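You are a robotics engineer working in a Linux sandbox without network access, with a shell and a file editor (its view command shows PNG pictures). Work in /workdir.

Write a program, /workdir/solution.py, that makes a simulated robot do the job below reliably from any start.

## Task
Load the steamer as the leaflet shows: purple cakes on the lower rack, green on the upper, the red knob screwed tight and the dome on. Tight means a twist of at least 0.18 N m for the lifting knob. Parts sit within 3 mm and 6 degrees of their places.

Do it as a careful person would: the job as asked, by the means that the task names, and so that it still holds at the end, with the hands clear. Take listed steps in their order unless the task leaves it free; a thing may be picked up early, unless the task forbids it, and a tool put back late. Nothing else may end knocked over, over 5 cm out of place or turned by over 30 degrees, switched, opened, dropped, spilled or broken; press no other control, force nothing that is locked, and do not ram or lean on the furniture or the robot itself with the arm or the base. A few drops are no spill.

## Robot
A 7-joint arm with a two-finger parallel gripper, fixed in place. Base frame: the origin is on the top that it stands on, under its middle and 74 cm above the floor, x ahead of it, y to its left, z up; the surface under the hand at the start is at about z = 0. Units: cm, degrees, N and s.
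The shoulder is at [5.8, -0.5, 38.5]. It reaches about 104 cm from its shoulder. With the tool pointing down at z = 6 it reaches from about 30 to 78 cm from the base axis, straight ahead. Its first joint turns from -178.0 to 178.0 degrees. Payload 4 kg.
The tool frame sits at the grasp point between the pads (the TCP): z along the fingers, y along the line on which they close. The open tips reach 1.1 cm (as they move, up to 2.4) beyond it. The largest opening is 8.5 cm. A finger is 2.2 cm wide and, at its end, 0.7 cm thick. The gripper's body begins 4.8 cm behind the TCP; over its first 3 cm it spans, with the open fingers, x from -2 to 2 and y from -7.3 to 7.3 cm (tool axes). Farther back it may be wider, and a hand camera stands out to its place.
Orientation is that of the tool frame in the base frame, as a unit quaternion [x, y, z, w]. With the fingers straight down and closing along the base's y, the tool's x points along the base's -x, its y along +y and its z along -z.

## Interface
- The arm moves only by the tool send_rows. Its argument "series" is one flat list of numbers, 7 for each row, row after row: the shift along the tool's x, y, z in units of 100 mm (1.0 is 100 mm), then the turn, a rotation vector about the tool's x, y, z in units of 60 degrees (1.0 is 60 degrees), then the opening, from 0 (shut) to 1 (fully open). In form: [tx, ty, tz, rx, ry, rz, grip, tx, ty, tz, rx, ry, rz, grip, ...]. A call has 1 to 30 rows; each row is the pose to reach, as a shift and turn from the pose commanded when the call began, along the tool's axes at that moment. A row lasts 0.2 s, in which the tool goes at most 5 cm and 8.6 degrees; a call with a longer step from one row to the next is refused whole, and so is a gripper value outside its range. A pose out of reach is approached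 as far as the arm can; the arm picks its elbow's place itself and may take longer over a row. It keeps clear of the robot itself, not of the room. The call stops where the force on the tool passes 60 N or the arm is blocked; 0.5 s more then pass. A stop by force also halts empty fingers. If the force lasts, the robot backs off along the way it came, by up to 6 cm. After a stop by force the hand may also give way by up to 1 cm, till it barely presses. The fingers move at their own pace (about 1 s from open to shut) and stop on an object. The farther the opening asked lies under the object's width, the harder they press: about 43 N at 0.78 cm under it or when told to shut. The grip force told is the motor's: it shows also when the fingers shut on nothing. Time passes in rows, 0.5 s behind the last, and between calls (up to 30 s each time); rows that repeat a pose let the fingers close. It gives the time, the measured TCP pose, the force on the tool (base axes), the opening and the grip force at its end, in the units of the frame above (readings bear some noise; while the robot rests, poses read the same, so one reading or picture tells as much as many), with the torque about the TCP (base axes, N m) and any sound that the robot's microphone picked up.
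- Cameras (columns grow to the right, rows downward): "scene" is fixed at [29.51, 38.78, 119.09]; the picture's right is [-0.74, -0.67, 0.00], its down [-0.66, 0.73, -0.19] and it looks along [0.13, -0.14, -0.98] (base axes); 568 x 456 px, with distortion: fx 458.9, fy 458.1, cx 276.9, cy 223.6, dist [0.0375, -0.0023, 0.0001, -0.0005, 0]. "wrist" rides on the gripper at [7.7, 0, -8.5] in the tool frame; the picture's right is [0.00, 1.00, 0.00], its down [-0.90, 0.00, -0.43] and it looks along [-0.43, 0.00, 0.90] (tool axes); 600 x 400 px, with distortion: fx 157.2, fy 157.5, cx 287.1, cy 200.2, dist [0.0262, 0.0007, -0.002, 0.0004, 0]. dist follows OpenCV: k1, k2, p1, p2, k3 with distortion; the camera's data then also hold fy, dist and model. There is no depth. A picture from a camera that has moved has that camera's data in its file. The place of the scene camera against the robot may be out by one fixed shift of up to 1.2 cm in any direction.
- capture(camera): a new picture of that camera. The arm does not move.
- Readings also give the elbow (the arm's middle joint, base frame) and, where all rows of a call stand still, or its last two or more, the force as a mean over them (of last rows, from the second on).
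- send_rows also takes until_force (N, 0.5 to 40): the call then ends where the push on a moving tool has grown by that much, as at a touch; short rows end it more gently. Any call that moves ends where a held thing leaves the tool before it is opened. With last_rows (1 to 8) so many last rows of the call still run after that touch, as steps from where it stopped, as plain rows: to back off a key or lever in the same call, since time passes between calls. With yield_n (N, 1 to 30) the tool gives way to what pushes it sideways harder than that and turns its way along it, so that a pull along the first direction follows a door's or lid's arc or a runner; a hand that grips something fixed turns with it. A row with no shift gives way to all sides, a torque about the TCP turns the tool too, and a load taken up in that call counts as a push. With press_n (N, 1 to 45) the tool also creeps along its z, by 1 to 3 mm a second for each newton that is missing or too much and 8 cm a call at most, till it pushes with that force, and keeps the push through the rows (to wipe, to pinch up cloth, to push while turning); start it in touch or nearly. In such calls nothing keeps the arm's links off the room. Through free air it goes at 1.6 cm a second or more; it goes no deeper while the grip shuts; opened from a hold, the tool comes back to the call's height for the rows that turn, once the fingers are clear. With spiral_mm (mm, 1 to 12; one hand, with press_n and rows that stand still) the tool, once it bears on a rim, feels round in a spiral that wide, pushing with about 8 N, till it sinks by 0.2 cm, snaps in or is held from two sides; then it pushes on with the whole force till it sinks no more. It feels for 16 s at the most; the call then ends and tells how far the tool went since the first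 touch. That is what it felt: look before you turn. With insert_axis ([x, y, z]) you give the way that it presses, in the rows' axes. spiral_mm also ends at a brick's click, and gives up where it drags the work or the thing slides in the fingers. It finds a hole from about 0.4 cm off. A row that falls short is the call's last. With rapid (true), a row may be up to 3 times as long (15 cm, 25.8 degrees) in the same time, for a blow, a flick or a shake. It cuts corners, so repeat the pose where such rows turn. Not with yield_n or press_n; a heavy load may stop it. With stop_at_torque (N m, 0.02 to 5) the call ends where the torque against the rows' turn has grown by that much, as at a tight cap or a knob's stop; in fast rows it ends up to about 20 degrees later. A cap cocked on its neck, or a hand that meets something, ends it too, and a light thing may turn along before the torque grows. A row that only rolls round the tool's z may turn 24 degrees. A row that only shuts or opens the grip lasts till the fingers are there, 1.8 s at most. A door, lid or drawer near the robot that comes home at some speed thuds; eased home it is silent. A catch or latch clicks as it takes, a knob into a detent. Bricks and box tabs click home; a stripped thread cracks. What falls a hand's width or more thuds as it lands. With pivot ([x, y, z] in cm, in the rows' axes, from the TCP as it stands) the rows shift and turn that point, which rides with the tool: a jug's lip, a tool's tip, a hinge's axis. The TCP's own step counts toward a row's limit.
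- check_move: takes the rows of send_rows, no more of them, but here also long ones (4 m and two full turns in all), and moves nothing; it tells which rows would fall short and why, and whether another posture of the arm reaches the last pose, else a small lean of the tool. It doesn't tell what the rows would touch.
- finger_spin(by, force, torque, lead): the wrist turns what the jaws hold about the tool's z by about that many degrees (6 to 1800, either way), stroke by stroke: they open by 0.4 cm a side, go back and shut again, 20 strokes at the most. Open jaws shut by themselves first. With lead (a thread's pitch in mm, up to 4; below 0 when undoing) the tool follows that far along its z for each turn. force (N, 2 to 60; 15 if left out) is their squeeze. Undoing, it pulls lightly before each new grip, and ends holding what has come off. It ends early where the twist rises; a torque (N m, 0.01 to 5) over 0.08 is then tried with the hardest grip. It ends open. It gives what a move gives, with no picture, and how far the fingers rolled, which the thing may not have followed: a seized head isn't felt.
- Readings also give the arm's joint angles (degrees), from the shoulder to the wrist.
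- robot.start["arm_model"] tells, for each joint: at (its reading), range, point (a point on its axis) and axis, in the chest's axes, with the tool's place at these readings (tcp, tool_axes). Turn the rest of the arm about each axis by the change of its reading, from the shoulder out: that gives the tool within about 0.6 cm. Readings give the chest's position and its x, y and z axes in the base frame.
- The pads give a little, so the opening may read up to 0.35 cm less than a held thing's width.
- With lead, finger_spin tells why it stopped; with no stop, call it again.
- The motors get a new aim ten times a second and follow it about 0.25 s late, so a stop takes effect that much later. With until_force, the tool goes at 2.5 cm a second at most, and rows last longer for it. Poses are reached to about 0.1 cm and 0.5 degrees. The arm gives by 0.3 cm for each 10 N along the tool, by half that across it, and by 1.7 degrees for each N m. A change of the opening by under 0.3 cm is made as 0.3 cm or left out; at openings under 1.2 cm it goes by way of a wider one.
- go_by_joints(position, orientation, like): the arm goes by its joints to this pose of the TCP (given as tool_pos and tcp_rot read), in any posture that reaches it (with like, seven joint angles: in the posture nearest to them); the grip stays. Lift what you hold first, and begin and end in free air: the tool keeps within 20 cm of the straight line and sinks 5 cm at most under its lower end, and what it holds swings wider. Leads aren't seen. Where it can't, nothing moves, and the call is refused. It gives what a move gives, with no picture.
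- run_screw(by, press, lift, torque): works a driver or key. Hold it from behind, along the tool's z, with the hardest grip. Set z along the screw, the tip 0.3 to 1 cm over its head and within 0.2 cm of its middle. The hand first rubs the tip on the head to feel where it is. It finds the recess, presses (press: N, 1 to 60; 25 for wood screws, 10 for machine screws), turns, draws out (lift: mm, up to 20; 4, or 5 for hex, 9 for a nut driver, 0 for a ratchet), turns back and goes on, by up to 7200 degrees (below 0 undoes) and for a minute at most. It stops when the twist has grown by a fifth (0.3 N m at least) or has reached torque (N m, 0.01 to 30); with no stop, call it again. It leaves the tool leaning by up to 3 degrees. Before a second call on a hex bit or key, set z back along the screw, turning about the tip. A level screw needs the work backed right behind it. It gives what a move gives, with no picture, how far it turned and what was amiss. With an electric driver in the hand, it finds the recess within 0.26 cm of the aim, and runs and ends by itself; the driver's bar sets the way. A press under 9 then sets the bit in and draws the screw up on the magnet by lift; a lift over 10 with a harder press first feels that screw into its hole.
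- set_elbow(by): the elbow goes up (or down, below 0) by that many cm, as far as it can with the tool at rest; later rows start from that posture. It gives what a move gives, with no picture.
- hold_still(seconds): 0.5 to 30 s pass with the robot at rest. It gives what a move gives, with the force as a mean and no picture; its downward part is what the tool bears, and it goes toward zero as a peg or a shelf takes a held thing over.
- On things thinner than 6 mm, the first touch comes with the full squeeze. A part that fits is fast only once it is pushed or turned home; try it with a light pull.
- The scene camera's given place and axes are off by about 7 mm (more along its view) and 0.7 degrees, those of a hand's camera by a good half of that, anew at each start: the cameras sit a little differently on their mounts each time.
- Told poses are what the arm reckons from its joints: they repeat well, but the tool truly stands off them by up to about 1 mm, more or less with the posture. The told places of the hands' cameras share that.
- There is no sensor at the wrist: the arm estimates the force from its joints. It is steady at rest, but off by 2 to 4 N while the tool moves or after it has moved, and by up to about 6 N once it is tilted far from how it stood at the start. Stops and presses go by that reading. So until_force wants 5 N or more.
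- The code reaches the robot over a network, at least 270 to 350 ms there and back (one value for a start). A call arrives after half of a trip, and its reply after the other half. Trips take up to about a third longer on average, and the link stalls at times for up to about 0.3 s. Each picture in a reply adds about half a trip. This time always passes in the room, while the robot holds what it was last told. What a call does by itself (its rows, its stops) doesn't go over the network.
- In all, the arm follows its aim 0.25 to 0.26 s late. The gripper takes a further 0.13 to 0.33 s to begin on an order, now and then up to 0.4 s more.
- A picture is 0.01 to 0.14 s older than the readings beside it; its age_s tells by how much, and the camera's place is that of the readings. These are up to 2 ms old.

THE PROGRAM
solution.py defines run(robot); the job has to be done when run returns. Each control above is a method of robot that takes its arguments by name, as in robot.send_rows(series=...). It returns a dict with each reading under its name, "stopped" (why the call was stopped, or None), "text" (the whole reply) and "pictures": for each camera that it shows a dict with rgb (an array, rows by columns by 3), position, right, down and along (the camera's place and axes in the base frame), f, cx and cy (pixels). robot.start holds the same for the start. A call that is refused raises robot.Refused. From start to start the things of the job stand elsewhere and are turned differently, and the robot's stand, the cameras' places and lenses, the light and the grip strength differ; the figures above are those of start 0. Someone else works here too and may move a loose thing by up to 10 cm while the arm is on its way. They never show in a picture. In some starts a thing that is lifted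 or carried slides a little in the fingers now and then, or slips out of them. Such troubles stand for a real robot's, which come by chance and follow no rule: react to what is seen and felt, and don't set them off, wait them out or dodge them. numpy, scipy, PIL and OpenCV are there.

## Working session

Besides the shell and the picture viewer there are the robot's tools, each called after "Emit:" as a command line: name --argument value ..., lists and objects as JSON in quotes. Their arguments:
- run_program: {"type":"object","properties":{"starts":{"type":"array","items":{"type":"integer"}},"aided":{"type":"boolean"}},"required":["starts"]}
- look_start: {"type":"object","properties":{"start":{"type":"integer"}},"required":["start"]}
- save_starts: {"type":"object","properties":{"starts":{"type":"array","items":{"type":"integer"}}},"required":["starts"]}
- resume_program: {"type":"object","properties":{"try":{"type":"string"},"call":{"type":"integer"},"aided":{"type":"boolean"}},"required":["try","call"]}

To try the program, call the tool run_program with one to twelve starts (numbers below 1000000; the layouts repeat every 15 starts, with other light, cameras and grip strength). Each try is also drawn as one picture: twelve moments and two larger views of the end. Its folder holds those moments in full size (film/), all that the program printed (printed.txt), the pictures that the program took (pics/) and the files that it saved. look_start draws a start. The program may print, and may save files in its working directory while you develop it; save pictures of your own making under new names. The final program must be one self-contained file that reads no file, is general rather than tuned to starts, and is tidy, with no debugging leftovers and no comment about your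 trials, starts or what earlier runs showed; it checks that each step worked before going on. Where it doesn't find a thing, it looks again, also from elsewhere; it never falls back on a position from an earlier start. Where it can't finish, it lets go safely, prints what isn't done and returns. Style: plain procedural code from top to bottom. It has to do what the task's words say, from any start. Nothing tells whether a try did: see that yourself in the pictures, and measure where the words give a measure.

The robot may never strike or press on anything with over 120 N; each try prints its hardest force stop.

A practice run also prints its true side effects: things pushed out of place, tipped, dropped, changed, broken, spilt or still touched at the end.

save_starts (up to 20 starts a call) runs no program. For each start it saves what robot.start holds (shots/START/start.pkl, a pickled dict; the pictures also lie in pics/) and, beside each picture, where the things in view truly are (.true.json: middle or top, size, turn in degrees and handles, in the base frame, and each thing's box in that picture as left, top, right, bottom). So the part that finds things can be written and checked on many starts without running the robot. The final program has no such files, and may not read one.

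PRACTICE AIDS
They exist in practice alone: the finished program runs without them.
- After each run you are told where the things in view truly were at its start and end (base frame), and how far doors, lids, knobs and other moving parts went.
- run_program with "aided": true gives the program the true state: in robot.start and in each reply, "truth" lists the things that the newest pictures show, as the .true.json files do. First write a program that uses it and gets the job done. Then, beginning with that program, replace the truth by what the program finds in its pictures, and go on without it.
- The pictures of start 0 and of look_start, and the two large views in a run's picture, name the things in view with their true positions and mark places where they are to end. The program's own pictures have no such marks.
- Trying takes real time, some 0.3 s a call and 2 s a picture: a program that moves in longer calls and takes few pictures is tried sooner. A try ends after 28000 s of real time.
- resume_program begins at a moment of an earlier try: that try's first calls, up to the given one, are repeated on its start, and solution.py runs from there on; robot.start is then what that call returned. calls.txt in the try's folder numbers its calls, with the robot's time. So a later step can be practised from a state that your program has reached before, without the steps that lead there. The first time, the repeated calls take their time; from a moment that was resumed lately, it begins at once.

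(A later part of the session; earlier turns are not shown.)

```bash
cd /workdir/dev/src; cat d_move.py e_survey.py
```

```text
# ---------------------------------------------------------------- room to move
# A stance of the hand is (x, y, z, face, lean).

def stance(place, z, face, lean=0.0):
    return np.array([place[0], place[1], z, face, lean], float)


def raised(hand, by):
    return hand + [0, 0, by, 0, 0]


def heading(place):
    return bearing(place[:2] - SHOULDER[:2])


def arm_posture(hand):
    """Joint angles, wrist and elbow for a stance, with the elbow on top."""
    axes = attitude(*hand[3:])
    wrist = hand[:3] - HAND * axes[:, 2]
    span = wrist - SHOULDER
    bend = np.arccos(np.clip((span @ span - UPPER_ARM ** 2 - FOREARM ** 2) / (2 * UPPER_ARM * FOREARM), -1, 1))
    lift = np.arctan2(np.hypot(*span[:2]), span[2]) - np.arctan2(FOREARM * np.sin(bend), UPPER_ARM + FOREARM * np.cos(bend))
    swing = bearing(span)
    elbow = SHOULDER + UPPER_ARM * (np.sin(lift) * toward(swing) + np.cos(lift) * UP)
    rest = Rotation.from_euler("ZY", [np.radians(swing), lift + bend]).as_matrix().T @ axes * [-1, -1, 1]
    twist = wrap(-bearing(rest[:, 2]), 180)
    rest = Rotation.from_euler("z", twist, degrees=True).as_matrix() @ rest
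    nod, roll = np.degrees(np.arctan2([rest[0, 2], -rest[1, 0]], [rest[2, 2], rest[1, 1]]))
    return np.array([swing, np.degrees(lift), 0, np.degrees(bend), twist, nod, roll]), wrist, elbow


def reachable(hand, spare=0.0):
    joints, wrist, _ = arm_posture(hand)
    return 25 + 2 * spare < np.linalg.norm(wrist - SHOULDER) < 73.2 - spare and abs(joints[5]) < 112


def hand_balls(gap):
    """The hand as balls (x, y, z, radius) in the tool frame."""
    y, tip = gap / 2, fingertip(gap)
    joint, knuckle = np.array([y + 2.55, tip - 4.8]), np.array([6.15, -8.7 + 0.33 * (WIDEST - gap)])
    finger = [(x, y + 0.38, tip - d, 0.4) for x in (-0.72, 0, 0.72) for d in (0.4, 1.0, 1.7)]
    finger += [(x, y + 0.65, tip - 2.7, 0.7) for x in (-0.5, 0.5)] + [(0, y + 1.2, tip - 3.9, 1.3)]
    finger += [(x, *link, 0.75) for x in (-0.7, 0.7) for link in np.linspace(joint, knuckle, 4)]
    finger += [(0, y / 2 + 1.9, -6.0, 2.0), (0, 4.4, -8.1, 1.2), (0, 2.2, -7.8, 2.1), (5.5, 2.8, -15, 2.5)]
    body = [(0, 0, -7.5, 2.1), (8.2, 0, -9.7, 2.0), (5.2, 0, -11, 2.0), (-4.2, 0, -10, 2.1), (5.5, 0, -15, 2.5)]
    body += [(0, 0, z, 4.1) for z in (-11.5, -15, -19, -23)] + [(0, 0, z, 5.5) for z in (-28, -32)]
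    return np.vstack([finger, np.array(finger) * [1, -1, 1, 1], body])


def outside(a, b):
    """Distance from a body, given the distances from two of its surfaces that meet at right angles."""
    return np.hypot(np.maximum(a, 0), np.maximum(b, 0)) + np.minimum(np.maximum(a, b), 0)


def block_distance(points, block):
    """Distance from a convex block given as planes (outward normal, offset)."""
    return (points @ block[:, :3].T - block[:, 3]).max(-1)


def plane(normal, point):
    return np.r_[normal, np.dot(normal, point)]


def post_distance(points, posts):
    """Distance from the nearest of some upright cylinders (x, y, radius, top)."""
    flat = points.reshape(-1, 3)
    least = np.full(len(flat), 50.0)
    for start in range(0, len(flat), 500):
        some = flat[start:start + 500]
        low, high = some.min(0) - 8, some.max(0) + 8
        near = posts[(posts[:, 3] > low[2]) & ((posts[:, :2] + posts[:, 2:3] > low[:2]) & (posts[:, :2] - posts[:, 2:3] < high[:2])).all(1)]
        side = np.hypot(some[:, :1] - near[:, 0], some[:, 1:2] - near[:, 1]) - near[:, 2]
        least[start:start + 500] = outside(side, some[:, 2:] - near[:, 3]).min(1, initial=50.0)
    return least.reshape(points.shape[:-1])


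def room_around(balls, but=None):
    """Free room round each ball (x, y, z, radius); the thing `but` is no obstacle."""
    points = balls[..., :3]
    posts = [STAND, W.clutter] + [posts_of(thing) for thing in W.things if thing is not but and thing is not W.held]
    room = post_distance(points, np.vstack(posts))
    for block in [PLATE] + W.walls:
        room = np.minimum(room, block_distance(points, block) - 0.7)
    for leaflet in W.leaflets:
        local = (points - leaflet.place) @ leaflet.axes
        room = np.minimum(room, outside(block_distance(local, LEAFLET), abs(local[..., 1]) - 21) - 0.2)
    return room - balls[..., 3]


def clearance(hands, gap, but=None, load=None):
    """Least free room round the hand and the forearm, and round the load (balls in the tool frame), per stance."""
    own = hand_balls(gap)
    local = own if load is None else np.vstack([own, load])
    balls = []
    for hand in hands:
        _, wrist, elbow = arm_posture(hand)
        forearm = np.linspace(wrist, elbow, 6)[1:]
        balls.append(np.vstack([np.c_[forearm, np.full(5, 5.5)],
                                np.c_[local[:, :3] @ attitude(*hand[3:]).T + hand[:3], local[:, 3]]]))
    balls = np.array(balls)
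    over_table = (balls[:, :5 + len(own), 2] - balls[:, :5 + len(own), 3]).min(1)
    return np.minimum(room_around(balls, but).min(1), np.where(over_table > 0.25, 50, -1))


def to_polar(hand):
    return np.array([apart(hand, SHOULDER), heading(hand), hand[2], wrap(hand[3] - heading(hand)), hand[4]])


def from_polar(polar):
    return stance(SHOULDER + polar[0] * toward(polar[1]), polar[2], polar[1] + polar[3], polar[4])


def effort(a, b):
    """Rows that the leg between two polar stances takes at full speed."""
    d = b - a
    length = np.linalg.norm([d[0], np.radians(d[1]) * max(a[0], b[0]), d[2]])
    return max(length / 4.7, np.hypot(d[1] + d[3], d[4]) / 8.0)


def route(start, goal, gap, load=None, but=None):
    """The lowest free way between two stances, as polar stances: up, round the base, and down.

    Where the direct way round is not free, it goes by the middle of the arm's range.
    """
    first, last = to_polar(start), to_polar(goal)
    if abs(W.reading["joint angles"][4]) < 90 and abs(first[3] - W.reading["joint angles"][6]) > 250:
        first[3] -= 360 * np.sign(first[3])
    ends = clearance([start, goal], gap, but, load)
    for height in np.arange(max(start[2], goal[2]), max(start[2], goal[2], 38) + 1, 2.5):
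        tops = [np.r_[end[:2], height, end[3:]] for end in (first, last)]
        for top in tops:
            while abs(top[0] - 45) > 1 and not reachable(from_polar(top)):
                top[0] += np.sign(45 - top[0])
        for middle in ([], [np.r_[np.clip(top[0], 38, 50), top[1:]] for top in tops]):
            legs = [first, tops[0], *middle, tops[1], last]
            hands = [from_polar(p) for a, b in zip(legs, legs[1:]) for p in np.linspace(a, b, int(2.5 * effort(a, b)) + 2)[1:]]
            need = [min(1.5, *(room - 0.4 + 0.25 * apart(hand, end) for room, end in zip(ends, (start, goal)))) for hand in hands]
            if all(reachable(hand, -0.15) for hand in hands[1:]) and (clearance(hands, gap, but, load) > need).all():
                return legs
    return None


# ---------------------------------------------------------------- moving

def tool_pose():
    return np.array(W.reading["tool_pos"], float), Rotation.from_quat(W.reading["tcp_rot"]).as_matrix()


def hand_now():
    place, axes = tool_pose()
    return stance(place, place[2], bearing(axes[:, 1]) + 90, np.degrees(np.arctan2(axes[2, 0], -axes[2, 2])))


def note(reading):
    """Keep a reply, and notice when a held thing is gone."""
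    W.reading = reading
    if W.held and (reading["finger_gap"] < W.held.width - 0.6 or reading["grip_force"] < 3):
        kind, W.held = W.held.kind, None
        raise Trouble(f"the {kind} slipped out of the fingers")


def rows_for(hands):
    place, axes = tool_pose()
    series = []
    for hand in hands:
        turn = Rotation.from_matrix(axes.T @ attitude(*hand[3:])).as_rotvec(degrees=True)
        series += [*((hand[:3] - place) @ axes / 10), *(turn / 60), W.opening / WIDEST]
    return [float(value) for value in series]


def shift(goal, step=2.5, guard=None):
    """A straight move. With a guard (N) it ends at a touch; tells whether it did."""
    while True:
        start = hand_now()
        change = np.r_[goal[:3] - start[:3], wrap(goal[3:] - start[3:])]
        count = int(max(np.linalg.norm(change[:3]) / step, np.hypot(*change[3:]) / 6)) + 1
        hands = [start + change * (k + 1) / count for k in range(min(count, 30))]
        note(W.robot.send_rows(series=rows_for(hands), **({"until_force": guard} if guard else {})))
        if W.reading["stopped"] and guard:
            return True
        if W.reading["stopped"] or np.linalg.norm(hand_now()[:3] - hands[-1][:3]) > 0.8:
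            raise Trouble("a move was cut short")
        if count <= 30:
            return False


def sweep(a, b):
    """One leg of a route, in parts that start and stop softly."""
    rows = effort(a, b) * (2.0 if W.held else 1.3)
    parts = int(max(rows / 28, abs(b[3] - a[3]) / 100, abs(b[3] + b[1] - a[3] - a[1]) / 140)) + 1
    time = np.linspace(0, 1, int(rows / parts) + 3)[1:]
    for part in range(parts):
        shares = (part + time - np.sin(2 * np.pi * time) * 0.045) / parts
        hands = [from_polar(a + (b - a) * share) for share in shares]
        note(W.robot.send_rows(series=rows_for(hands)))
        if W.reading["stopped"] or np.linalg.norm(hand_now()[:3] - hands[-1][:3]) > 1.0:
            raise Trouble("a move was cut short")
        sag = arm_posture(hand_now())[2] - W.reading["elbow"]
        if np.linalg.norm(sag) > 7:
            note(W.robot.set_elbow(by=float(sag[2]) + 0.5))


def way_to(goal, but=None):
    return route(hand_now(), goal, max(W.opening, W.reading["finger_gap"]), W.held and W.held.load, but)


def travel(goal, but=None):
    """Go to a stance by a free way."""
    legs = way_to(goal, but)
    if legs is None:
        raise Trouble("there is no free way for the hand")
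    for a, b in zip(legs, legs[1:]):
        if effort(a, b) > 0.08:
            sweep(a, b)


def set_fingers(opening):
    W.opening = opening
    note(W.robot.send_rows(series=[0.0] * 6 + [opening / WIDEST]))


def hand_view(picture):
    """A view from the hand camera, with the fingers and the robot's stand marked as hiding what is behind."""
    view = make_view(picture, W.tint)
    view.on_hand, view.hand = True, hand_now()
    place, axes = tool_pose()
    y, tip = W.reading["finger_gap"] / 2, fingertip(W.reading["finger_gap"])
    pad = [(x, y + dy, tip - dz) for x in (-1.1, 1.1) for dy, dz in ((0, 0), (0.75, 0), (0, 3.8), (1.4, 3.0))]
    links = [(x, *yz) for x in (-1.9, 1.9) for yz in ((y + 0.3, tip - 3.0), (y + 3.0, tip - 4.6), (7.0, -8.5), (0.5, -7.0))]
    palm = [(x, side, z) for x in (-2, 2.2) for side in (-1, 3.5) for z in (-5.6, -9)]
    hide(view, np.array([(x, y, z) for x in (-9, 12) for y in (-12, 22.5) for z in (7, 10)]), 4)
    for part in (pad, links, palm):
        for side in (1, -1):
            hide(view, np.array(part) * [1, side, 1] @ axes.T + place, 2 if W.mount.any() else 12)
    return view


def look():
    return hand_view(W.robot.capture(camera="wrist")["pictures"]["wrist"])


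# ---------------------------------------------------------------- the survey

def find_walls(views):
    """Take walls to stand all along the table's outline, except where the floor shows beyond it."""
    W.table, W.walls = find_table(views), []
    corners = np.c_[W.table, np.zeros(len(W.table))]
    for a, b in zip(corners, np.roll(corners, -1, 0)):
        inward = toward(bearing(b - a) + 90)
        inward *= np.sign(inward @ (corners.mean(0) - a))
        beyond = np.array([np.linspace(a, b, 20) - out * inward for out in (4, 8)])
        if colour_share(views, "floor", beyond)[0].mean() < 0.15:
            W.walls.append(plane(inward, a)[None])


def survey(turn=0):
    """Pictures of the whole table from above, taken only where the hand is known to have room."""
    views = []
    angles = np.arange(-120, 91, 30) + turn
    posts = [(33, angle, -10) for angle in angles[::-1]] + [(58, angle, 20) for angle in angles]
    for _ in range(2):
        for radius, angle, lean in list(posts):
            for nearer in (0, 6, 12):
                goal = stance(SHOULDER + (radius - nearer) * toward(angle), 31, angle, lean)
                over_table = cv2.pointPolygonTest(W.table.astype(np.float32), tuple(goal[:2]), True) > -4
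                if over_table and reachable(goal, 1) and clearance([goal], WIDEST)[0] > 2 and way_to(goal):
                    travel(goal)
                    views.append(look())
                    posts.remove((radius, angle, lean))
                    find_walls(W.views + views)
                    break
    return views


def find_leaflets(views):
    """The leaflets on their stands. A leaflet's place is the middle of its foot, and it leans back along its x."""
    grid = level_grid((45, 0), 90, 1.0)
    paper = colour_share(views, "grey", grid)[0] - colour_share(views, "table", grid)[0]
    x, y = np.meshgrid(*[np.arange(-28, 29)] * 2)
    best, yaws = np.full(paper.shape, -1.0), np.zeros(paper.shape)
    for yaw in range(0, 360, 3):
        back, side = x * toward(yaw)[0] + y * toward(yaw)[1], abs(y * toward(yaw)[0] - x * toward(yaw)[1])
        areas = [(1, (back > 0) & (back < 3) & (side < 20.5)), (1, (back > 0) & (back < 12) & (side < 19)),
                 (-1, (back < 0) & (back > -2) & (side < 20.5)), (-1, (abs(back - 1) < 2) & (abs(side - 23) < 1.5))]
        score = cv2.filter2D(paper, -1, np.mean([sign * area / area.sum() for sign, area in areas], 0))
        best, yaws = np.maximum(best, score), np.where(score > best, yaw, yaws)
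    leaflets = []
    for place, score in peaks(best, grid, 3, 35):
        if score > 0.56:
            yaw = yaws.flat[np.linalg.norm(grid - place, axis=-1).argmin()]
            tries = [fit(views, new_thing("leaflet", place + side * toward(yaw + 90), yaw), (2, 2, 0, 0, 0, 3),
                         (10, 8, 6, 4, 3, 2), mount_spread=(0.2, 0.2)) for side in (-5, -2.5, 0, 2.5, 5)]
            leaflets.append(max(tries, key=lambda found: found.quality))
    return leaflets


def find_clutter(views):
    """Posts for all that stands on the table and is not known; each is as high as the views leave possible."""
    grid = level_grid((45, 0), 75, 1.5)
    solid, tops = on_table(grid, 2.5), np.zeros(grid.shape[:2])
    for z in np.arange(0.5, 14, 1.5):
        share, count = colour_share(views, "table", grid + z * UP)
        solid &= (count > 0.9) & (share < 0.12) & (colour_share(views, "floor", grid + z * UP)[0] < (0.5 if z > 4 else 2))
        tops[solid] = z + 1.5
    W.clutter = np.c_[grid[..., :2].reshape(-1, 2), np.full(tops.size, 1.2), tops.ravel()][tops.ravel() > 0]


def take_stock(views):
    """Find the leaflets and the parts that are not in the steamer yet; gives the kinds that are missing."""
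    W.leaflets = leaflets = find_leaflets(views)
    corners = np.array([(x, y, z) for x, z in ((-1, 0), (-1, 1), (14.5, 27.5), (19, 0)) for y in (-22, 22)])
    W.things, missing = list(W.stack), []
    views = without(views, [leaflet.place + corners @ leaflet.axes.T for leaflet in leaflets] + [body_points(thing) for thing in W.stack])
    grid = level_grid((45, 0), 75, 0.5)
    for kind, number, least in KIT:
        free = on_table(grid, 2)
        for thing in W.things:
            free &= np.linalg.norm(grid - at(thing.place, 0), axis=-1) > radius_of(thing.kind) + (2.1 if thing.kind == "pan" else 0.6)
        remote = 0.002 * np.linalg.norm(grid - W.things[0].place, axis=-1) if W.things else 0 * free
        number -= sum(thing.kind == kind for thing in W.stack)
        for place, score in peaks(evidence(views, kind, grid) * free * (1 - remote), grid, number, 1.8 * radius_of(kind)):
            if score < 0.9 * least:
                missing.append(kind)
                continue
            W.things.append(new_thing(kind, place))
            if kind in ("pan", "dome"):
                views = without(views, [body_points(W.things[-1])])
    if "pan" not in missing and not W.stack and leaflets:
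        pan = W.things[0]
        pan.axes = min(leaflets, key=lambda leaflet: apart(leaflet.place, pan.place)).axes @ turned(-90)
    find_clutter(without(views, [thing.place + (body_points(thing) - thing.place) * 1.25 for thing in W.things]))
    return missing


def search_table():
    """Survey the table, and again from other places while parts are missing."""
    views = []
    for turn in (0, 15):
        views += survey(turn)
        if not take_stock(views):
            break
    return views


def viewpoint(target, face, back, z, choices=(0,)):
    """A free stance, about this far behind a target and near this face, from which the camera sees it."""
    for turn in choices:
        for rise, nearer in ((0, 0), (4, 0), (0, 5), (4, 5), (4, -4), (4, 10), (9, 0)):
            hand = stance(target - back * toward(face + turn) - nearer * toward(heading(target)), z + rise, face + turn)
            if (abs(to_polar(hand)[3]) < 160 and reachable(hand, 0.5)
                    and clearance([hand], W.opening, None, W.held and W.held.load)[0] > 1.0 and way_to(hand)):
                return hand
    return None


def views_round(thing, posts):
    """Views of a thing from several sides; posts are (face against the thing's heading, distance behind it, height)."""
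    views = []
    for turn, back, z in posts:
        hand = viewpoint(thing.place, heading(thing.place) + turn, back, z, (0, -0.3 * turn))
        if hand is not None:
            travel(hand)
            views.append(past_held(look()))
    return views


def relocate(thing, views):
    """Move a thing to where the views show one of its kind near by; tells whether they do."""
    grid = level_grid(thing.place, 14, 0.25) + thing.place[2] * UP
    away = np.linalg.norm(grid - thing.place, axis=-1)
    score = evidence(views, thing.kind, grid) * (1 - 0.015 * away)
    for other in W.things:
        if other is not thing and (other not in W.stack or thing not in W.stack):
            score *= np.linalg.norm(grid - at(other.place, thing.place[2]), axis=-1) > radius_of(other.kind)
    place, best = peaks(score, grid, 1, radius_of(thing.kind))[0]
    if best > 0.3:
        thing.place = place
    return best > 0.3


def calibrate():
    """Find how the hand camera sits on its mount, from views of a rack from all round."""
    posts = [(-120, 3, 14), (-80, 3, 7), (-30, 5, 18), (0, 4, 8), (40, 3, 13), (80, 3, 7), (120, 3, 14)]
    for _ in range(2):
        for rack in sorted(loose("rack"), key=lambda rack: abs(apart(rack.place, SHOULDER) - 50)):
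            views = views_round(rack, posts)
            if len(views) < 4 or not relocate(rack, views):
                continue
            found = fit_any_yaw(views, rack, (1, 1, 0, 0, 0, 10), 72, reaches=(12, 10, 8, 6, 4, 3, 2, 2), mount_spread=(0.6, 0.6))
            dbg("calibrate", len(views), found.place, found.mount, found.quality)
            if found.quality > 0.7:
                W.mount = found.mount
                return
            relocate(rack, views[-2:])
    raise Trouble("the hand camera could not be calibrated")


def loose(kind):
    return [thing for thing in W.things if thing.kind == kind and thing not in W.stack]
```

```bash
cd /workdir/dev/src; cat f_hand.py g_job.py z_run.py
```

```text
# ---------------------------------------------------------------- picking up and setting down

FACES = np.arange(-160, 161, 10)


def holding(place, face):
    """The stance with this face that has the held thing upright at a place."""
    up = W.held.grip_axes[:, 2]
    lean = np.degrees(np.arctan2(up[0], -up[2]))
    return np.r_[place - attitude(face, lean) @ W.held.grip_place, face, lean]


def held_yaw():
    """The held thing's yaw against the hand's face."""
    return bearing(attitude(0, holding(UP, 0)[4]) @ W.held.grip_axes[:, 0])


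def carried():
    """The held thing, with its pose brought up to date."""
    place, axes = tool_pose()
    W.held.place, W.held.axes = place + axes @ W.held.grip_place, axes @ W.held.grip_axes
    return W.held


def attach(thing, place, axes):
    """Take a thing to be in the fingers, with this pose."""
    tool_place, tool_axes = tool_pose()
    thing.grip_place, thing.grip_axes = (place - tool_place) @ tool_axes, tool_axes.T @ axes
    radius = radius_of(thing.kind)
    disc = np.vstack([circle(r, 0, int(4 * r) + 6) for r in np.arange(radius, 0, -1.5)])
    thing.load = np.c_[thing.grip_place + disc @ thing.grip_axes.T, np.zeros(len(disc))]
    W.held = thing


def grasp_stance(thing, face, lean):
    height, beyond = GRIPS[thing.kind][:2]
    return np.r_[thing.place + height * thing.axes[:, 2] - beyond * attitude(face, lean)[:, 2], face, lean]


def choose_grasp(thing, suits):
    """The most upright grasp that has room; where there is a choice, one that suits the placing."""
    opening, options = GRIPS[thing.kind][3], []
    for lean in (0, 10, -10, 20, -20, 30, 40, 45, 50, 55, 60, 65):
        for turn in FACES if lean < 40 else np.arange(-160, 161, 2.5):
            hand = grasp_stance(thing, heading(thing.place) + turn, lean)
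            column = [raised(hand, rise) for rise in (0, 1.5, 3, 5)]
            if abs(to_polar(hand)[3]) < 165 and all(reachable(step) for step in column):
                room = clearance(column, opening, thing).min()
                awkward = (abs(turn) / 300 + abs(lean) / 50 + ramp(abs(arm_posture(hand)[0][5]), 20, 0)
                           + 0.3 * (not reachable(hand, 0.6)))
                if room > -0.2:
                    options.append((3 * min(room, 1.0) + (lean == 0 and suits(yaw_of(thing) - hand[3])) - awkward, hand))
        if max([merit for merit, _ in options], default=0) > 2:
            break
    for _, hand in sorted(options, key=lambda option: -option[0])[:25]:
        if way_to(raised(hand, 5), thing):
            return hand
    raise Trouble(f"there is no room to grip the {thing.kind}")


def fit_cake(view, cake, spread, face=0.0):
    """Fit a cake, and its strip, whatever way that points."""
    rough = fit([view], cake, np.r_[spread[:5], 0], (6, 4, 3), face)
    rough.axes = rough.axes @ turned(wrap(strip_direction(view, rough) - yaw_of(rough), 180))
    return fit([view], copy_of(cake, axes=cake.axes @ turned(yaw_of(rough) - yaw_of(cake))), spread, (6, 4, 3, 2, 2), face)


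def measure(thing, view):
    """Measure a loose thing in a close view; tells whether it is there."""
    views = without([view], [body_points(other) for other in W.things if other.kind in ("pan", "dome") and other is not thing])
    if not relocate(thing, views):
        return False
    if thing.kind == "rack":
        found = fit_any_yaw([view], thing, (1, 1, 0, 0, 0, 10), 72)
    elif "cake" in thing.kind:
        found = fit_cake(view, thing, (1, 1, 0, 0, 0, 5))
    else:
        found = fit([view], thing, (1, 1, 0, 0, 0, 0), (6, 4, 3, 2, 2))
    dbg("measure", thing.kind, thing.place, found.place, found.quality)
    thing.fitted = found.quality > 0.5
    if thing.fitted:
        thing.place, thing.axes = found.place, found.axes
    return True


def grip(thing, hand):
    """Go down on a thing from just above, and close the fingers on it."""
    opening, thing.width = W.opening, GRIPS[thing.kind][2]
    shift(raised(hand, 3))
    if shift(hand, 0.5, guard=10):
        raise Trouble(f"the fingers met something beside the {thing.kind}")
    set_fingers(GRIPS[thing.kind][4])
    if abs(W.reading["finger_gap"] - thing.width) > 0.3:
        set_fingers(opening)
        raise Trouble(f"the fingers did not get hold of the {thing.kind}")
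    across = tool_pose()[1][:, 1]
    attach(thing, thing.place - across * ((thing.place - tool_pose()[0]) @ across), thing.axes)


def pick(thing, suits):
    """Look at a thing from close by, grip it and lift it."""
    set_fingers(GRIPS[thing.kind][3])
    for _ in range(5):
        hand = choose_grasp(thing, suits)
        travel(raised(hand, 5), thing)
        expected = thing.place
        if not measure(thing, look()):
            raise Trouble(f"the {thing.kind} is not where it was")
        if thing.fitted and apart(expected, thing.place) < 1.2:
            break
    else:
        raise Trouble(f"the {thing.kind} does not stand as it should")
    hand = choose_grasp(thing, suits) if hand[4] == 0 else grasp_stance(thing, *hand[3:])
    travel(raised(hand, 5), thing)
    grip(thing, hand)
    shift(raised(hand_now(), 5), 1.0)


def check_grip():
    """Measure how the held thing lies in the fingers now; tells whether that is clear."""
    thing, view, face = carried(), look(), hand_now()[3]
    if "cake" in thing.kind:
        tries = [fit_cake(view, thing, (0.2, 0.05, 0.2, 0, 2, 5), face)]
    elif thing.kind == "rack":
        tries = [fit([view], copy_of(thing, axes=turned(turn) @ thing.axes), (0.3, 0.1, 0.3, 1, 5, 5), (6, 4, 3, 2, 2), face)
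                 for turn in (0, -8, 8, -16, 16)]
    elif thing.kind == "dome":
        tries = [fit([view], copy_of(thing, place=thing.place + ahead * toward(face)), (0.3, 0.1, 0.3, 0.5, 3, 0), (6, 4, 3, 2, 2), face)
                 for ahead in (0, -0.4, 0.4)]
    else:
        tries = [fit([view], thing, (0.1, 0.1, 0.1, 0, 0, 0), (4, 3, 2, 2), face)]
    found = max(tries, key=lambda found: found.quality)
    dbg("grip", thing.kind, thing.grip_place, (found.place - thing.place) @ tool_pose()[1], tilt_of(found), wrap(yaw_of(found) - yaw_of(thing)), found.quality)
    if found.quality < 0.5 or (thing.kind in ("spacer", "knob") and np.linalg.norm(found.place - thing.place) > 0.3):
        return False
    attach(thing, found.place, found.axes)
    return True


def trust_grip():
    if not check_grip():
        raise Trouble(f"the {W.held.kind} has slid in the fingers")


def let_go(opening):
    thing, W.held = carried(), None
    set_fingers(opening)
    return thing


def set_down():
    """Stand the held thing on a free spot where the hand can take it from straight above."""
    thing = carried()
    grid = level_grid(SHOULDER + [20, 0, 0], 50, 2.0)
    span = np.linalg.norm(grid - at(SHOULDER, 0), axis=-1)
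    spots = grid[on_table(grid, radius_of(thing.kind) + 4) & (span > 32) & (span < 66)]
    room = room_around(np.c_[spots, np.full(len(spots), radius_of(thing.kind))])
    merit = 8 * np.minimum(room, 5) - np.linalg.norm(spots - thing.place, axis=1)
    for index in np.argsort(-merit)[:60]:
        for turn in sorted(FACES[::3], key=lambda turn: abs(turn - to_polar(hand_now())[3])):
            hand = holding(spots[index], heading(spots[index]) + turn)
            column = [raised(hand, rise) for rise in (0, 2, 5)]
            if (room[index] > 1 and all(reachable(step, 1) and abs(arm_posture(step)[0][5]) > 15 for step in column)
                    and clearance(column, GRIPS[thing.kind][3]).min() > 0.8 and way_to(column[-1])):
                travel(column[-1])
                check_grip()
                hand = holding(spots[index], hand[3])
                shift(raised(hand, 1.2), 1.0, guard=10)
                shift(raised(hand, 0.02), 0.15, guard=6)
                let_go(GRIPS[thing.kind][3])
                thing.place, thing.axes = at(thing.place, 0), turned(yaw_of(thing))
                shift(raised(hand_now(), 5), 1.0)
                return
    raise Trouble(f"there is no free spot for the {thing.kind}")


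def take(kind, suits=lambda yaw: True):
    """Get a thing of a kind into an upright grip; suits tells which yaws against the hand's face will do."""
    if not loose(kind):
        raise Trouble(f"no {kind} is to be seen")
    thing = min(loose(kind), key=lambda thing: apart(thing.place, W.stack[0].place))
    for _ in range(3):
        pick(thing, suits)
        if abs(hand_now()[4]) < 3 and suits(held_yaw()):
            return thing
        set_down()
    raise Trouble(f"no grip on the {kind} suits its place")


# ---------------------------------------------------------------- the steamer

def racks():
    return [thing for thing in W.stack if thing.kind == "rack"]


def past_held(view):
    """A view with the held thing marked as hiding what is behind."""
    return without([view], [body_points(carried())] if W.held else [])[0]


def handle_yaw(views, pan):
    """The yaw, within a quarter turn of the pan's present one, at which its dark handles show."""
    yaws = yaw_of(pan) + np.arange(-90, 90, 2)
    pads = np.array([(x, y, 3.6) for x in (-11.7, -11.1, 11.1, 11.7) for y in np.linspace(-2, 2, 9)])
    points = np.array([pan.place + pads @ turned(yaw).T for yaw in yaws])
    return yaws[(colour_share(views, "black", points)[0] - colour_share(views, "table", points)[0]).mean(1).argmax()]


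def measure_pan():
    """Measure the pan from all round; what is in it goes with it."""
    pan = W.stack[0]
    for _ in range(3):
        before = copy_of(pan)
        views = views_round(pan, [(turn, 4, 18.5) for turn in (-130, -45, 45, 130)])
        rims = without(views, [body_points(thing) for thing in W.stack[1:] if thing.place[2] > 8])
        found = fit(rims, pan, (1, 1, 0, 0, 0, 0), (8, 6, 4))
        found = fit(rims, new_thing("pan", found.place, handle_yaw(rims, found)), (1, 1, 0, 0, 0, 3))
        dbg("pan", len(views), found.place, yaw_of(found), found.quality)
        if found.quality > 0.6:
            pan.place, pan.axes = found.place, found.axes
        else:
            relocate(pan, views[-2:])
        turn = pan.axes @ before.axes.T
        for thing in W.stack[1:]:
            thing.place, thing.axes = pan.place + turn @ (thing.place - before.place), turn @ thing.axes
        if found.quality > 0.6:
            return
    raise Trouble("the pan cannot be measured")


def inspect(face):
    """Look into the steamer, and make sure of its place and of its top rack's yaw; gives the view."""
    pan, held = W.stack[0], W.held
    top = racks()[-1] if racks() else pan
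    back = max(7.5, radius_of(held.kind) + 4) if held else 7.5
    for first in (True, False):
        hand = viewpoint(pan.place, face, back, ROD + 1.8 + (held.grip_place[2] if held else 2.4), sorted(FACES, key=abs))
        if hand is None:
            raise Trouble("there is no room to look into the steamer")
        travel(hand)
        view = past_held(look())
        tries = [fit([view], copy_of(top, axes=turned(turn) @ top.axes), (0.2, 0.2, 0, 0, 0, 3)) for turn in (0, -6, 6)]
        found = max(tries, key=lambda found: found.quality)
        dbg("inspect", top.kind, found.place, found.place - top.place, tilt_of(found), wrap(yaw_of(found) - yaw_of(pan), 72) * (top is not pan), found.quality)
        if found.quality > 0.3 and apart(found.place, pan.place) < 0.3:
            if top is not pan:
                top.axes = found.axes
            break
        if first:
            measure_pan()
    return view


def free_faces(place, opening):
    """The faces with which the hand has room to go down to a TCP place and open there."""
    faces = heading(place) + FACES
    return [face for face in faces if reachable(stance(place, place[2], face), 0.5)
            and clearance([stance(place, place[2] + rise, face) for rise in (0, 2, 4, 7)], opening).min() > 0.1]


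def over_rod(face):
    """Bring the held thing over the rod."""
    inspect(face)
    travel(holding(at(W.stack[0].place, ROD + 1.8), face))
    trust_grip()
    shift(holding(at(W.stack[0].place, ROD + 0.7), face), 0.5)


def lower_to(z, step):
    """Lower the held thing straight down till its underside is at a height; tells whether it touched first."""
    return shift(raised(hand_now(), z - carried().place[2]), step, guard=6)


def feel_for_hole(width):
    note(W.robot.send_rows(series=rows_for([hand_now()] * 2), press_n=6, spiral_mm=width))


def slide_on_rod(face, low):
    """Thread the held thing on the rod, feeling for the bore where it catches, and lower it."""
    over_rod(face)
    for _ in range(5):
        touched = carried().place[2] > ROD - 2 and lower_to(ROD - 2.2, 0.2) or lower_to(low, 0.6)
        if not touched or carried().place[2] < low + 0.4:
            return
        feel_for_hole(4 if carried().place[2] > ROD - 0.6 else 2)
        if carried().place[2] < low + 0.4:
            return
    raise Trouble(f"the {W.held.kind} does not go on the rod")


def leave(seat, opening):
    """Let go of the held thing, which has reached its seat, and lift the hand out of the steamer."""
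    thing = carried()
    thing.place, thing.axes, W.held = seat, turned(yaw_of(thing)), None
    W.stack.append(thing)
    set_fingers(opening)
    shift(stance(hand_now(), max(ROD + 4.2, hand_now()[2] + 4), *hand_now()[3:]), 1.5)


def load_spacer(z):
    pan = W.stack[0]
    if W.stack[-1].kind != "spacer":
        take("spacer")
        slide_on_rod(heading(pan.place), max(z + 0.1, 4.5))
        leave(at(pan.place, z), 3.2)
    view = inspect(heading(pan.place))
    dark = colour_share([view], "black", W.stack[-1].place + circle(0.85, 3.1, 24)[None])[0].mean()
    dbg("spacer dark", dark)
    if dark < 0.4:
        W.stack.pop()
        raise Trouble("the spacer is not on the rod")


def turn_rack(yaw):
    """Turn the rack, held on the rod, till it shows this yaw against the pan."""
    for _ in range(3):
        check_grip()
        off = wrap(yaw_of(W.stack[0]) + yaw - yaw_of(carried()), 72)
        if abs(off) < 0.7:
            return
        shift(hand_now() + [0, 0, 0, off, 0])


def true_rack(yaw):
    """Make sure that the top rack shows this yaw against the pan; if not, turn it by its hub."""
    pan, rack = W.stack[0], racks()[-1]
    for _ in range(3):
        off = wrap(yaw_of(pan) + yaw - yaw_of(rack), 72)
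        if abs(off) < 1.8:
            return
        face = heading(pan.place) + wrap(yaw_of(rack) - heading(pan.place), 45)
        hand = stance(pan.place, max(rack.place[2] + 3.4, ROD - 4.7), face)
        set_fingers(3.2)
        travel(stance(hand, ROD + 4.2, face))
        grip(rack, hand)
        turn_rack(yaw)
        W.stack[W.stack.index(rack)].axes, W.held = turned(yaw_of(carried())), None
        rack.place = at(pan.place, rack.seat)
        set_fingers(3.2)
        shift(stance(hand_now(), ROD + 4.2, *hand_now()[3:]), 1.5)
        inspect(face)
    raise Trouble("the rack does not stay as it is turned")


def load_rack(z, yaw):
    pan = W.stack[0]
    if W.stack[-1].kind != "rack":
        rack = take("rack")
        trust_grip()
        slide_on_rod(heading(pan.place) + wrap(yaw_of(pan) + yaw - held_yaw() - heading(pan.place), 72), max(z + 0.1, 5.3))
        turn_rack(yaw)
        rack.seat = z
        leave(at(pan.place, z), 3.2)
    inspect(hand_now()[3])
    true_rack(yaw)


def seat_of(index):
    rack = racks()[-1]
    return rack.place + rack.axes @ (HOLES[index] - SUNK * UP)


def seat_cake(index, face):
    """Lower the held cake into a hole from above it, with its strip along the pan's handles."""
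    shift(holding(seat_of(index) + 4.5 * UP, face))
    trust_grip()
    face += wrap(yaw_of(W.stack[0]) - yaw_of(carried()), 180)
    shift(holding(seat_of(index) + 2.2 * UP, face))
    if lower_to(seat_of(index)[2] + 0.4, 0.3) and carried().place[2] > seat_of(index)[2] + 0.8:
        raise Trouble("the cake does not go into its hole")
    racks()[-1].cakes += 1
    leave(seat_of(index), 5.6)


def load_cake(kind, index):
    pan, rack = W.stack[0], racks()[-1]
    faces = free_faces(seat_of(index) + 3.9 * UP, 5.6)

    def faces_for(yaw):
        """The free faces that turn a cake, held with this yaw, along the pan's handles; the easiest first."""
        fitting = [face + off for face in faces for off in [wrap(yaw_of(pan) - yaw - face, 180)] if abs(off) < 5.5]
        return sorted(fitting, key=lambda face: abs(face - heading(pan.place)))

    if rack.cakes == index:
        take(kind, lambda yaw: bool(faces_for(yaw)))
        face = faces_for(held_yaw())[0]
        inspect(face)
        travel(holding(at(seat_of(index), ROD + 1.8), face))
        seat_cake(index, face)
    for _ in range(3):
        cake, view = W.stack[-1], inspect(hand_now()[3])
        found = fit_cake(view, copy_of(cake, place=seat_of(index)), (0.3, 0.3, 0.1, 0, 0, 5))
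        off = wrap(yaw_of(found) - yaw_of(pan), 180)
        dbg("seated", found.place - seat_of(index), off, found.quality)
        if found.quality < 0.4 or apart(found.place, seat_of(index)) > 0.3:
            raise Trouble("the cake does not sit in its hole")
        if abs(off) < 4:
            return
        face = min(faces, key=lambda face: abs(wrap(face - hand_now()[3])))
        cake.place, cake.axes = found.place, found.axes
        hand = grasp_stance(cake, face, 0)
        travel(stance(hand, ROD + 4.2, face))
        grip(cake, hand)
        W.stack.pop()
        rack.cakes -= 1
        shift(raised(hand, 2), 0.5)
        seat_cake(index, face)
    raise Trouble("the cake does not stay as it is turned")


def spin_knob(by):
    """Turn the knob between the fingers along its thread; tells whether the twist rose to the one asked for."""
    note(W.robot.finger_spin(by=by, force=15, torque=0.33, lead=float(np.copysign(1.25, by))))
    W.opening = W.reading["finger_gap"]
    return "twist" in (W.reading["stopped"] or "")


def screw_knob():
    pan = W.stack[0]
    face, seat = heading(pan.place) - 60, at(pan.place, 12.4)
    if W.stack[-1].kind != "knob":
        take("knob")
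        over_rod(face)
        if lower_to(ROD - 0.8, 0.1) and carried().place[2] > ROD + 0.05:
            feel_for_hole(3)
        dbg("knob at", carried().place)
        if not ROD - 0.7 < carried().place[2] < ROD + 0.05:
            raise Trouble("the knob does not find the thread")
        W.stack.append(carried())
        W.held = None
    else:
        hand = grasp_stance(W.stack[-1], face, 0)
        set_fingers(GRIPS["knob"][3])
        travel(raised(hand, 4))
        shift(hand, 0.5, guard=10)
    knob = W.stack[-1]
    tight = any(spin_knob(720) for _ in range(5)) and spin_knob(720)
    set_fingers(GRIPS["knob"][3])
    shift(raised(hand_now(), 4), 1.0)
    view = inspect(face)
    found = fit([view], copy_of(knob, place=at(pan.place, seat[2]), axes=np.eye(3)), (0.2, 0.2, 0.4, 0, 0, 0))
    dbg("knob seated", found.place - seat, found.quality)
    if found.quality < 0.5:
        W.stack.pop()
        raise Trouble("the knob is not on the rod")
    knob.place, knob.axes = found.place, found.axes
    if not tight or found.place[2] > seat[2] + 0.4:
        raise Trouble("the knob is not screwed tight")


def seat_dome(face):
    """Lower the held dome, from over the pan, on to the ledge inside its rim."""
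    pan = W.stack[0]
    for _ in range(3):
        trust_grip()
        shift(holding(at(pan.place, carried().place[2] - 0.8), face))
        if carried().place[2] > 6:
            lower_to(5.5, 1.0)
        if lower_to(3.0, 0.2) and carried().place[2] > 3.9:
            feel_for_hole(5)
        dbg("dome at", carried().place)
        if carried().place[2] < 3.9:
            return leave(at(pan.place, 3.4), GRIPS["dome"][3])
        shift(raised(hand_now(), 3), 1.0)
    raise Trouble("the dome does not go into the pan")


def put_dome():
    pan = W.stack[0]
    face = heading(pan.place)
    if W.stack[-1].kind != "dome":
        take("dome")
        travel(holding(at(pan.place, 16.8), face))
        seat_dome(face)
    for _ in range(3):
        dome = W.stack[-1]
        set_fingers(GRIPS["dome"][3])
        travel(raised(grasp_stance(dome, face, 0), 5))
        found = fit([look()], dome, (0.3, 0.3, 0.3, 2, 2, 0))
        dbg("dome seated", found.place - dome.place, tilt_of(found), found.quality)
        if found.quality > 0.3 and np.linalg.norm(found.place - dome.place) < 0.5 and tilt_of(found) < 2:
            return
        dome.place, dome.axes = found.place, found.axes
        grip(dome, grasp_stance(dome, face, 0))
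        W.stack.pop()
        shift(raised(hand_now(), 3), 1.0)
        seat_dome(face)
    raise Trouble("the dome does not sit in the pan")


# ---------------------------------------------------------------- the job

def find_steamer():
    """Survey the table, calibrate the hand camera and measure the pan."""
    views = search_table()
    calibrate()
    if "pan" in take_stock(views):
        raise Trouble("no pan is to be seen")
    W.stack = [W.things[0]]
    measure_pan()


def rise():
    shift(raised(hand_now(), max(2, 18 - hand_now()[2])), 1.0, guard=15)


def persist(step, *details):
    """Do a step; after trouble, clear the hand, look over the table and go on with the step."""
    for tries_left in (4, 3, 2, 1, 0):
        try:
            return step(*details)
        except Trouble as trouble:
            print(f"Trouble: {trouble}.")
            dbg("TROUBLE", trouble)
            if not tries_left:
                raise
        if W.held:
            rise()
            set_down()
        else:
            look()
            set_fingers(max(W.opening, W.reading["finger_gap"] + 1))
            rise()
            set_fingers(WIDEST)
            search_table()


def run(robot):
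    start = robot.start
    W.robot, W.reading, W.opening, W.held = robot, start, WIDEST, None
    W.mount, W.things, W.stack, W.clutter, W.leaflets = np.zeros(6), [], [], np.zeros((0, 4)), []
    scene, wrist = start["pictures"]["scene"], start["pictures"]["wrist"]
    W.tint = table_tint(wrist["rgb"][:220])
    W.views = [make_view(scene, table_tint(scene["rgb"])), hand_view(wrist)]
    find_walls(W.views)
    shift(stance(hand_now(), 31, *hand_now()[3:]))

    steps = [("finding the steamer", find_steamer)]
    for level, kind, z, yaw in (("lower", "purple cake", 1.6, 0), ("upper", "green cake", 7.0, 36)):
        steps += [(f"{level} spacer", load_spacer, z), (f"{level} rack", load_rack, z + 3.1, yaw)]
        steps += [(f"{kind} {index + 1}", load_cake, kind, index) for index in range(5)]
        steps += [(f"turning the {level} rack true", true_rack, yaw)]
    steps += [("red knob", screw_knob), ("dome", put_dome)]
    try:
        while steps:
            persist(*steps[0][1:])
            steps.pop(0)
        print("The steamer is loaded.")
    except (Trouble, robot.Refused) as trouble:
        print(f"Stopped: {trouble}. Not done: {', '.join(step[0] for step in steps)}.")
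```

```bash
cd /workdir/dev; cat dbg.py; cat sum.py; cat tr.sh; cat off.py; cat t2.py; cat slides.py
```

```text
# ---- development logging
import pickle as _pk, time as _tm, traceback as _tb
np.set_printoptions(precision=2, suppress=True, linewidth=170)
_run = run
_log = open('trace.txt', 'w')
def dbg(*a): print(*a, file=_log, flush=True)
class _Spy:
    def __init__(s, r): s.r = r; s.start = r.start; s.Refused = r.Refused; s.n = 0; s.pics = {}
    def __getattr__(s, name):
        def f(**kw):
            s.n += 1
            who = '>'.join(fr.name for fr in _tb.extract_stack()[:-1] if 'solution' in fr.filename and fr.name not in ('run', '<module>'))
            try: r = getattr(s.r, name)(**kw)
            except s.r.Refused as e:
                dbg(s.n, who, name, 'REFUSED', e, kw); raise
            if name == 'capture':
                s.pics[s.n] = dict(pic={k: v for k, v in r['pictures'][kw['camera']].items() if k != 'rgb'}, reading={k: v for k, v in W.reading.items() if k not in ('pictures', 'truth')}, mount=W.mount.copy(), truth=r.get('truth'), who=who, tint=W.tint)
                dbg(s.n, who, 'capture')
                if W.held and r.get('truth'):
                    T = r['truth']['things'] if isinstance(r['truth'], dict) else r['truth']; p, R = tool_pose()
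                    t = min(T, key=lambda t: np.linalg.norm(np.array(t['centre']) - p))
                    dbg('     TRUTH held', t['name'], (np.array(t['centre']) - p) @ R, 'tilt', t['tilt'], 'yaw', round(wrap(t['yaw'] - hand_now()[3])))
            elif name == 'check_move': dbg(s.n, who, 'check', r['text'][:200].replace('\n', '|'))
            else:
                old = W.reading; W.reading = r; h = hand_now(); W.reading = old
                extra = [l[:110] for l in r['text'].split('\n') if l.split(':')[0] not in ('clock', 'tool_pos', 'tcp_rot', 'contact_force', 'torque', 'finger_gap', 'grip_force', 'joint angles', 'elbow', 'chest position', 'chest axes', "joints allow a turn about the tool's z of", 'mean force', 'truth')]
                dbg(s.n, who, name if name != 'send_rows' else len(kw['series']) // 7, {k: round(v, 2) for k, v in kw.items() if isinstance(v, (int, float))} or '', 't%.0f' % r['clock'], h, np.round(r['joint angles']).astype(int), 'F', r['contact_force'], r['finger_gap'], r['grip_force'], extra or '')
            return r
        return f
def run(robot):
    spy = _Spy(robot); t = _tm.process_time()
    try: _run(spy)
    finally:
        _pk.dump(dict(pics=spy.pics, start={k: v for k, v in robot.start.items()}), open('log.pkl', 'wb')); dbg('cpu', _tm.process_time() - t)
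import sys,glob,re,pickle,numpy as np
def wrap(a,p): return (a+p/2)%p-p/2
for d in sorted(glob.glob(f'/workdir/runs/{sys.argv[1]}*')):
    T=open(d+'/trace.txt').read();print('==',d.split('/')[-1],re.findall(r'^cpu (\d+)',T,re.M))
    num=lambda l:[float(x) for x in re.findall(r'-?\d+\.\d*(?:e-?\d+)?',l)]
    L=T.split('\n');g=lambda p:[num(l) for l in L if l.startswith(p)]
    print(' dark',np.round(sum(g('spacer dark'),[]),2),'knob',[np.round(x[2],2).item() for x in g('knob at')],[np.round(x,2).tolist() for x in g('knob seated')],'dome',[np.round(x[2],2).item() for x in g('dome at')],[np.round(x,2).tolist() for x in g('dome seated')])
    S=np.array(g('seated'))
    if len(S): print(' seated n',len(S),'max xy %.2f yaw %.1f minq %.2f'%(np.hypot(S[:,0],S[:,1]).max(),abs(S[:,3]).max(),S[:,4].min()),end=';')
    I=np.array(g('inspect'))
    if len(I): print(' inspect max off %.2f minq %.2f'%(np.hypot(I[:,3],I[:,4]).max(),I[:,-1].min()),'yaw %.1f'%abs(wrap(I[:,-2],36)).max(),end=';')
    M=np.array(g('measure'));print(' measure n',len(M),'minq %.2f'%M[:,-1].min() if len(M) else '',end=';')
    G=np.array(g('grip'));print(' grip max %.2f minq %.2f'%(np.linalg.norm(G[:,3:6],axis=1).max(),G[:,-1].min()) if len(G) else '','spirals',T.count('spiral_mm'),'pan',len(g('pan ')),'calib',len(g('calibrate')),'setdown',len(re.findall('set_down>let_go',T)),'true_rack',len(re.findall('true_rack>grip>set_f',T)))
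    F=[(np.linalg.norm(num(m.group(1))),l) for l in L for m in [re.search(r' F \[(.*?)\]',l)] if m]
    for f,l in sorted(F,reverse=True)[:2]:
        if f>8: print('  F %.0f'%f,l[:70])
    for l in L:
        if 'TROUBLE' in l or 'REFUSED' in l: print('  ',l[:150])
    P=pickle.load(open(d+'/log.pkl','rb'))['pics'];th=lambda t:[] if t is None else (t['things'] if isinstance(t,dict) else t)
    A=[t for p in P.values() for t in th(p['truth'])];pan=[t for t in A if 'pan' in t['name']]
    if not A: continue
    pl=g('pan ')[-1];c=np.array(pan[-1]['centre'][:2] if pan else pl[:2]);py=pan[-1]['yaw'] if pan else pl[3];last={}
    for t in A:
        x=np.array(t['centre'][:2])-c;z=t['centre'][2]
        if np.hypot(*x)<7 and z<14 and not ('purple' in t['name'] and z>8) and 'pan' not in t['name']:
            a=(np.degrees(np.arctan2(x[1],x[0]))-py-90);k=round(a/36)%10 if 'cake' in t['name'] else 0
            if 'cake' in t['name']: x=x-5.6*np.array([np.cos(np.radians(py+90+36*k)),np.sin(np.radians(py+90+36*k))])
            last[t['name'][:6],k,z>8]='%s%d z%.1f d%.1f%s%s'%(t['name'].split()[-1 if 'cake' not in t['name'] else 0][:4],k,z,np.hypot(*x),' y%.0f'%wrap(t['yaw']-py,180 if 'cake' in t['name'] else 36) if 'cake' in t['name'] or 'rack' in t['name'] else '',' t%d'%t['tilt'] if t['tilt'] else '')
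    print('  ',' | '.join(last[k] for k in sorted(last)))
#!/bin/bash
# tr.sh run [pattern]: compact trace
f=$(ls -d /workdir/runs/$1* | head -1)/trace.txt
grep -E "${2:-.}" $f | sed -E -e 's/\[[-0-9 ]*\] F/F/' -e 's/([0-9]\.[0-9]{2})[0-9]+/\1/g' | tr -s ' ' | cut -c1-${3:-170}
import sys,pickle,glob,json,os;sys.path.insert(0,'/workdir/dev')
os.system('cat /workdir/dev/src/*.py > /workdir/dev/main.py')
import main
from main import *
main.dbg=print
np.set_printoptions(precision=2,suppress=True,linewidth=200)
def things(t): return [] if t is None else (t['things'] if isinstance(t,dict) else t)
class Run:
    def __init__(s,d):
        s.d=d=glob.glob(f'/workdir/runs/{d}*')[0];L=pickle.load(open(d+'/log.pkl','rb'));s.start=L['start'];s.pics=L['pics']
        files=sorted(f for f in glob.glob(d+'/pics/*.png') if not os.path.basename(f).startswith('000'))
        assert len(files)==len(s.pics),(len(files),len(s.pics))
        s.file=dict(zip(s.pics,files));s.truth={}
        for t in things(s.start.get('truth'))+[t for p in s.pics.values() if 'survey' in p['who'] for t in things(p['truth'])]: s.truth[(t['name'],*t['centre'])]=t
        s.truth=list(s.truth.values())
    def begin(s):
        W.reading,W.opening,W.held=s.start,WIDEST,None;W.mount,W.things,W.stack,W.clutter,W.leaflets=np.zeros(6),[],[],np.zeros((0,4)),[]
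        scene,wrist=s.start['pictures']['scene'],s.start['pictures']['wrist'];W.tint=table_tint(wrist['rgb'][:220])
        W.views=[make_view(scene,table_tint(scene['rgb'])),hand_view(wrist)];W.views[0].rgb=scene['rgb'];W.views[1].rgb=wrist['rgb']
    def view(s,n,own=True):
        p=s.pics[n];W.reading=p['reading']
        if own: W.mount=p['mount'];W.tint=p['tint']
        rgb=cv2.imread(s.file[n])[:,:,::-1].copy();v=hand_view(dict(p['pic'],rgb=rgb));v.rgb=rgb;v.truth=things(p['truth']);v.n=n;return v
    def views(s,who,own=True): return [s.view(n,own) for n,p in s.pics.items() if who in p['who']]
def sheet(ims,cols,f='/workdir/dev/a.png'):
    H=max(i.shape[0] for i in ims);Wd=max(i.shape[1] for i in ims);M=np.zeros((-(-len(ims)//cols)*H,cols*Wd,3),np.uint8)
    for k,im in enumerate(ims): M[k//cols*H:k//cols*H+im.shape[0],k%cols*Wd:k%cols*Wd+im.shape[1]]=im if im.ndim==3 else im[...,None]
    cv2.imwrite(f,M)
from off import *
import time
def old(f):
    r=pickle.load(open('/workdir/runs/'+f+'.pkl','rb'));c=r['pictures']['wrist'];W.reading=r['reading']
    v=hand_view(c);v.rgb=c['rgb'];v.truth=things(r.get('truth'));return v
def show(v,t,sc=4,pad=10,size=None):
    rows=outline(v,shape(t),t.place,t.axes,getattr(t,'mount',None));A=rows[:,3:5]
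    B=project(v,body_points(t));B=np.clip(B,0,[599,399])
    x0,y0=np.maximum(B.min(0)-pad,0).astype(int);x1,y1=(B.max(0)+pad).astype(int)
    if size: sc=size/max(x1-x0,y1-y0)
    im=cv2.resize((255*(v.rgb[y0:y1,x0:x1,::-1]/255.)**.6).astype(np.uint8),None,fx=sc,fy=sc,interpolation=cv2.INTER_CUBIC)
    for u in A[::2]: cv2.circle(im,tuple(np.round(((u-[x0,y0]+.5)*sc-.5)*8).astype(int)),8,(0,0,255),-1,cv2.LINE_AA,3)
    cv2.putText(im,'%s %.2f'%(getattr(v,'n',''),getattr(t,'quality',0)),(2,14),0,.5,(0,255,255))
    return im
if __name__=='__main__':
    r=Run('012_start0');r.begin()
    V=[old('006_start0/cal%d'%i) for i in range(8)];t0=time.time()
    c=dict(centre=(60.5,30.6))
    t=fit_any_yaw(V,new_thing('rack',at(c['centre'],0)+[.4,-.4,0]),(1,1,0,0,0,10),72,reaches=(10,8,6,4,3,2,2),mount_spread=(.6,.6))
    print(t.place,yaw_of(t),t.mount,t.quality,np.load('m0.npy'),time.time()-t0);W.mount=t.mount;ims=[]
    for n,kind,p in(('cup','purple cake',(38.3,37.7)),('knob','knob',(48.1,47.9)),('dome','dome',(44.5,-20.5)),('spac','spacer',(58,45)),('pan','pan',(52.3,7.2))):
        for i in range(4):
            v=old('006_start0/%s%d'%(n,i));f=fit([v],new_thing(kind,at(p,0)+[.3,-.3,0],-133),(.5,.5,0,0,0,5*(kind=='pan')));print(n,v.hand,f.place,'%.1f %.2f'%(yaw_of(f),f.quality),strip_direction(v,f) if n=='cup' else '');ims.append(show(v,f,size=300))
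        print([(t['centre'],t['yaw']) for t in r.truth if apart(t['centre'],p)<1])
    sheet(ims,5)
import sys,glob,re,numpy as np
num=lambda l:[float(x) for x in re.findall(r'-?\d+\.?\d*(?:e-?\d+)?',l)]
for d in sorted(glob.glob(f'/workdir/runs/{sys.argv[1]}*')):
    print(d[-12:]);prev=None;n=0
    for l in open(d+'/trace.txt'):
        if re.match(r'\d+ ',l): n=int(l.split()[0])
        if 'grip>set_fingers' in l or 'pick>set_fingers' in l: prev=None
        if 'TRUTH held' in l:
            v=np.array(num(l))
            if prev is not None and (np.linalg.norm(v[:3]-prev[:3])>.22 or abs(v[3]-prev[3])>1 or abs((v[4]-prev[4]+180)%360-180)>2): print('  ',n,l.split('[')[0][16:],prev,v)
            elif v[3]>1: print('  tilt',n,l.strip())
            prev=v
        if l.startswith('grip'):
            v=num(l)
            if np.linalg.norm(v[3:6])>.25 or abs(v[7])>5: print('  belief',n,l.split('[')[0],np.round(v[3:],2))
        if l.startswith('measure'):
            v=num(l)
```

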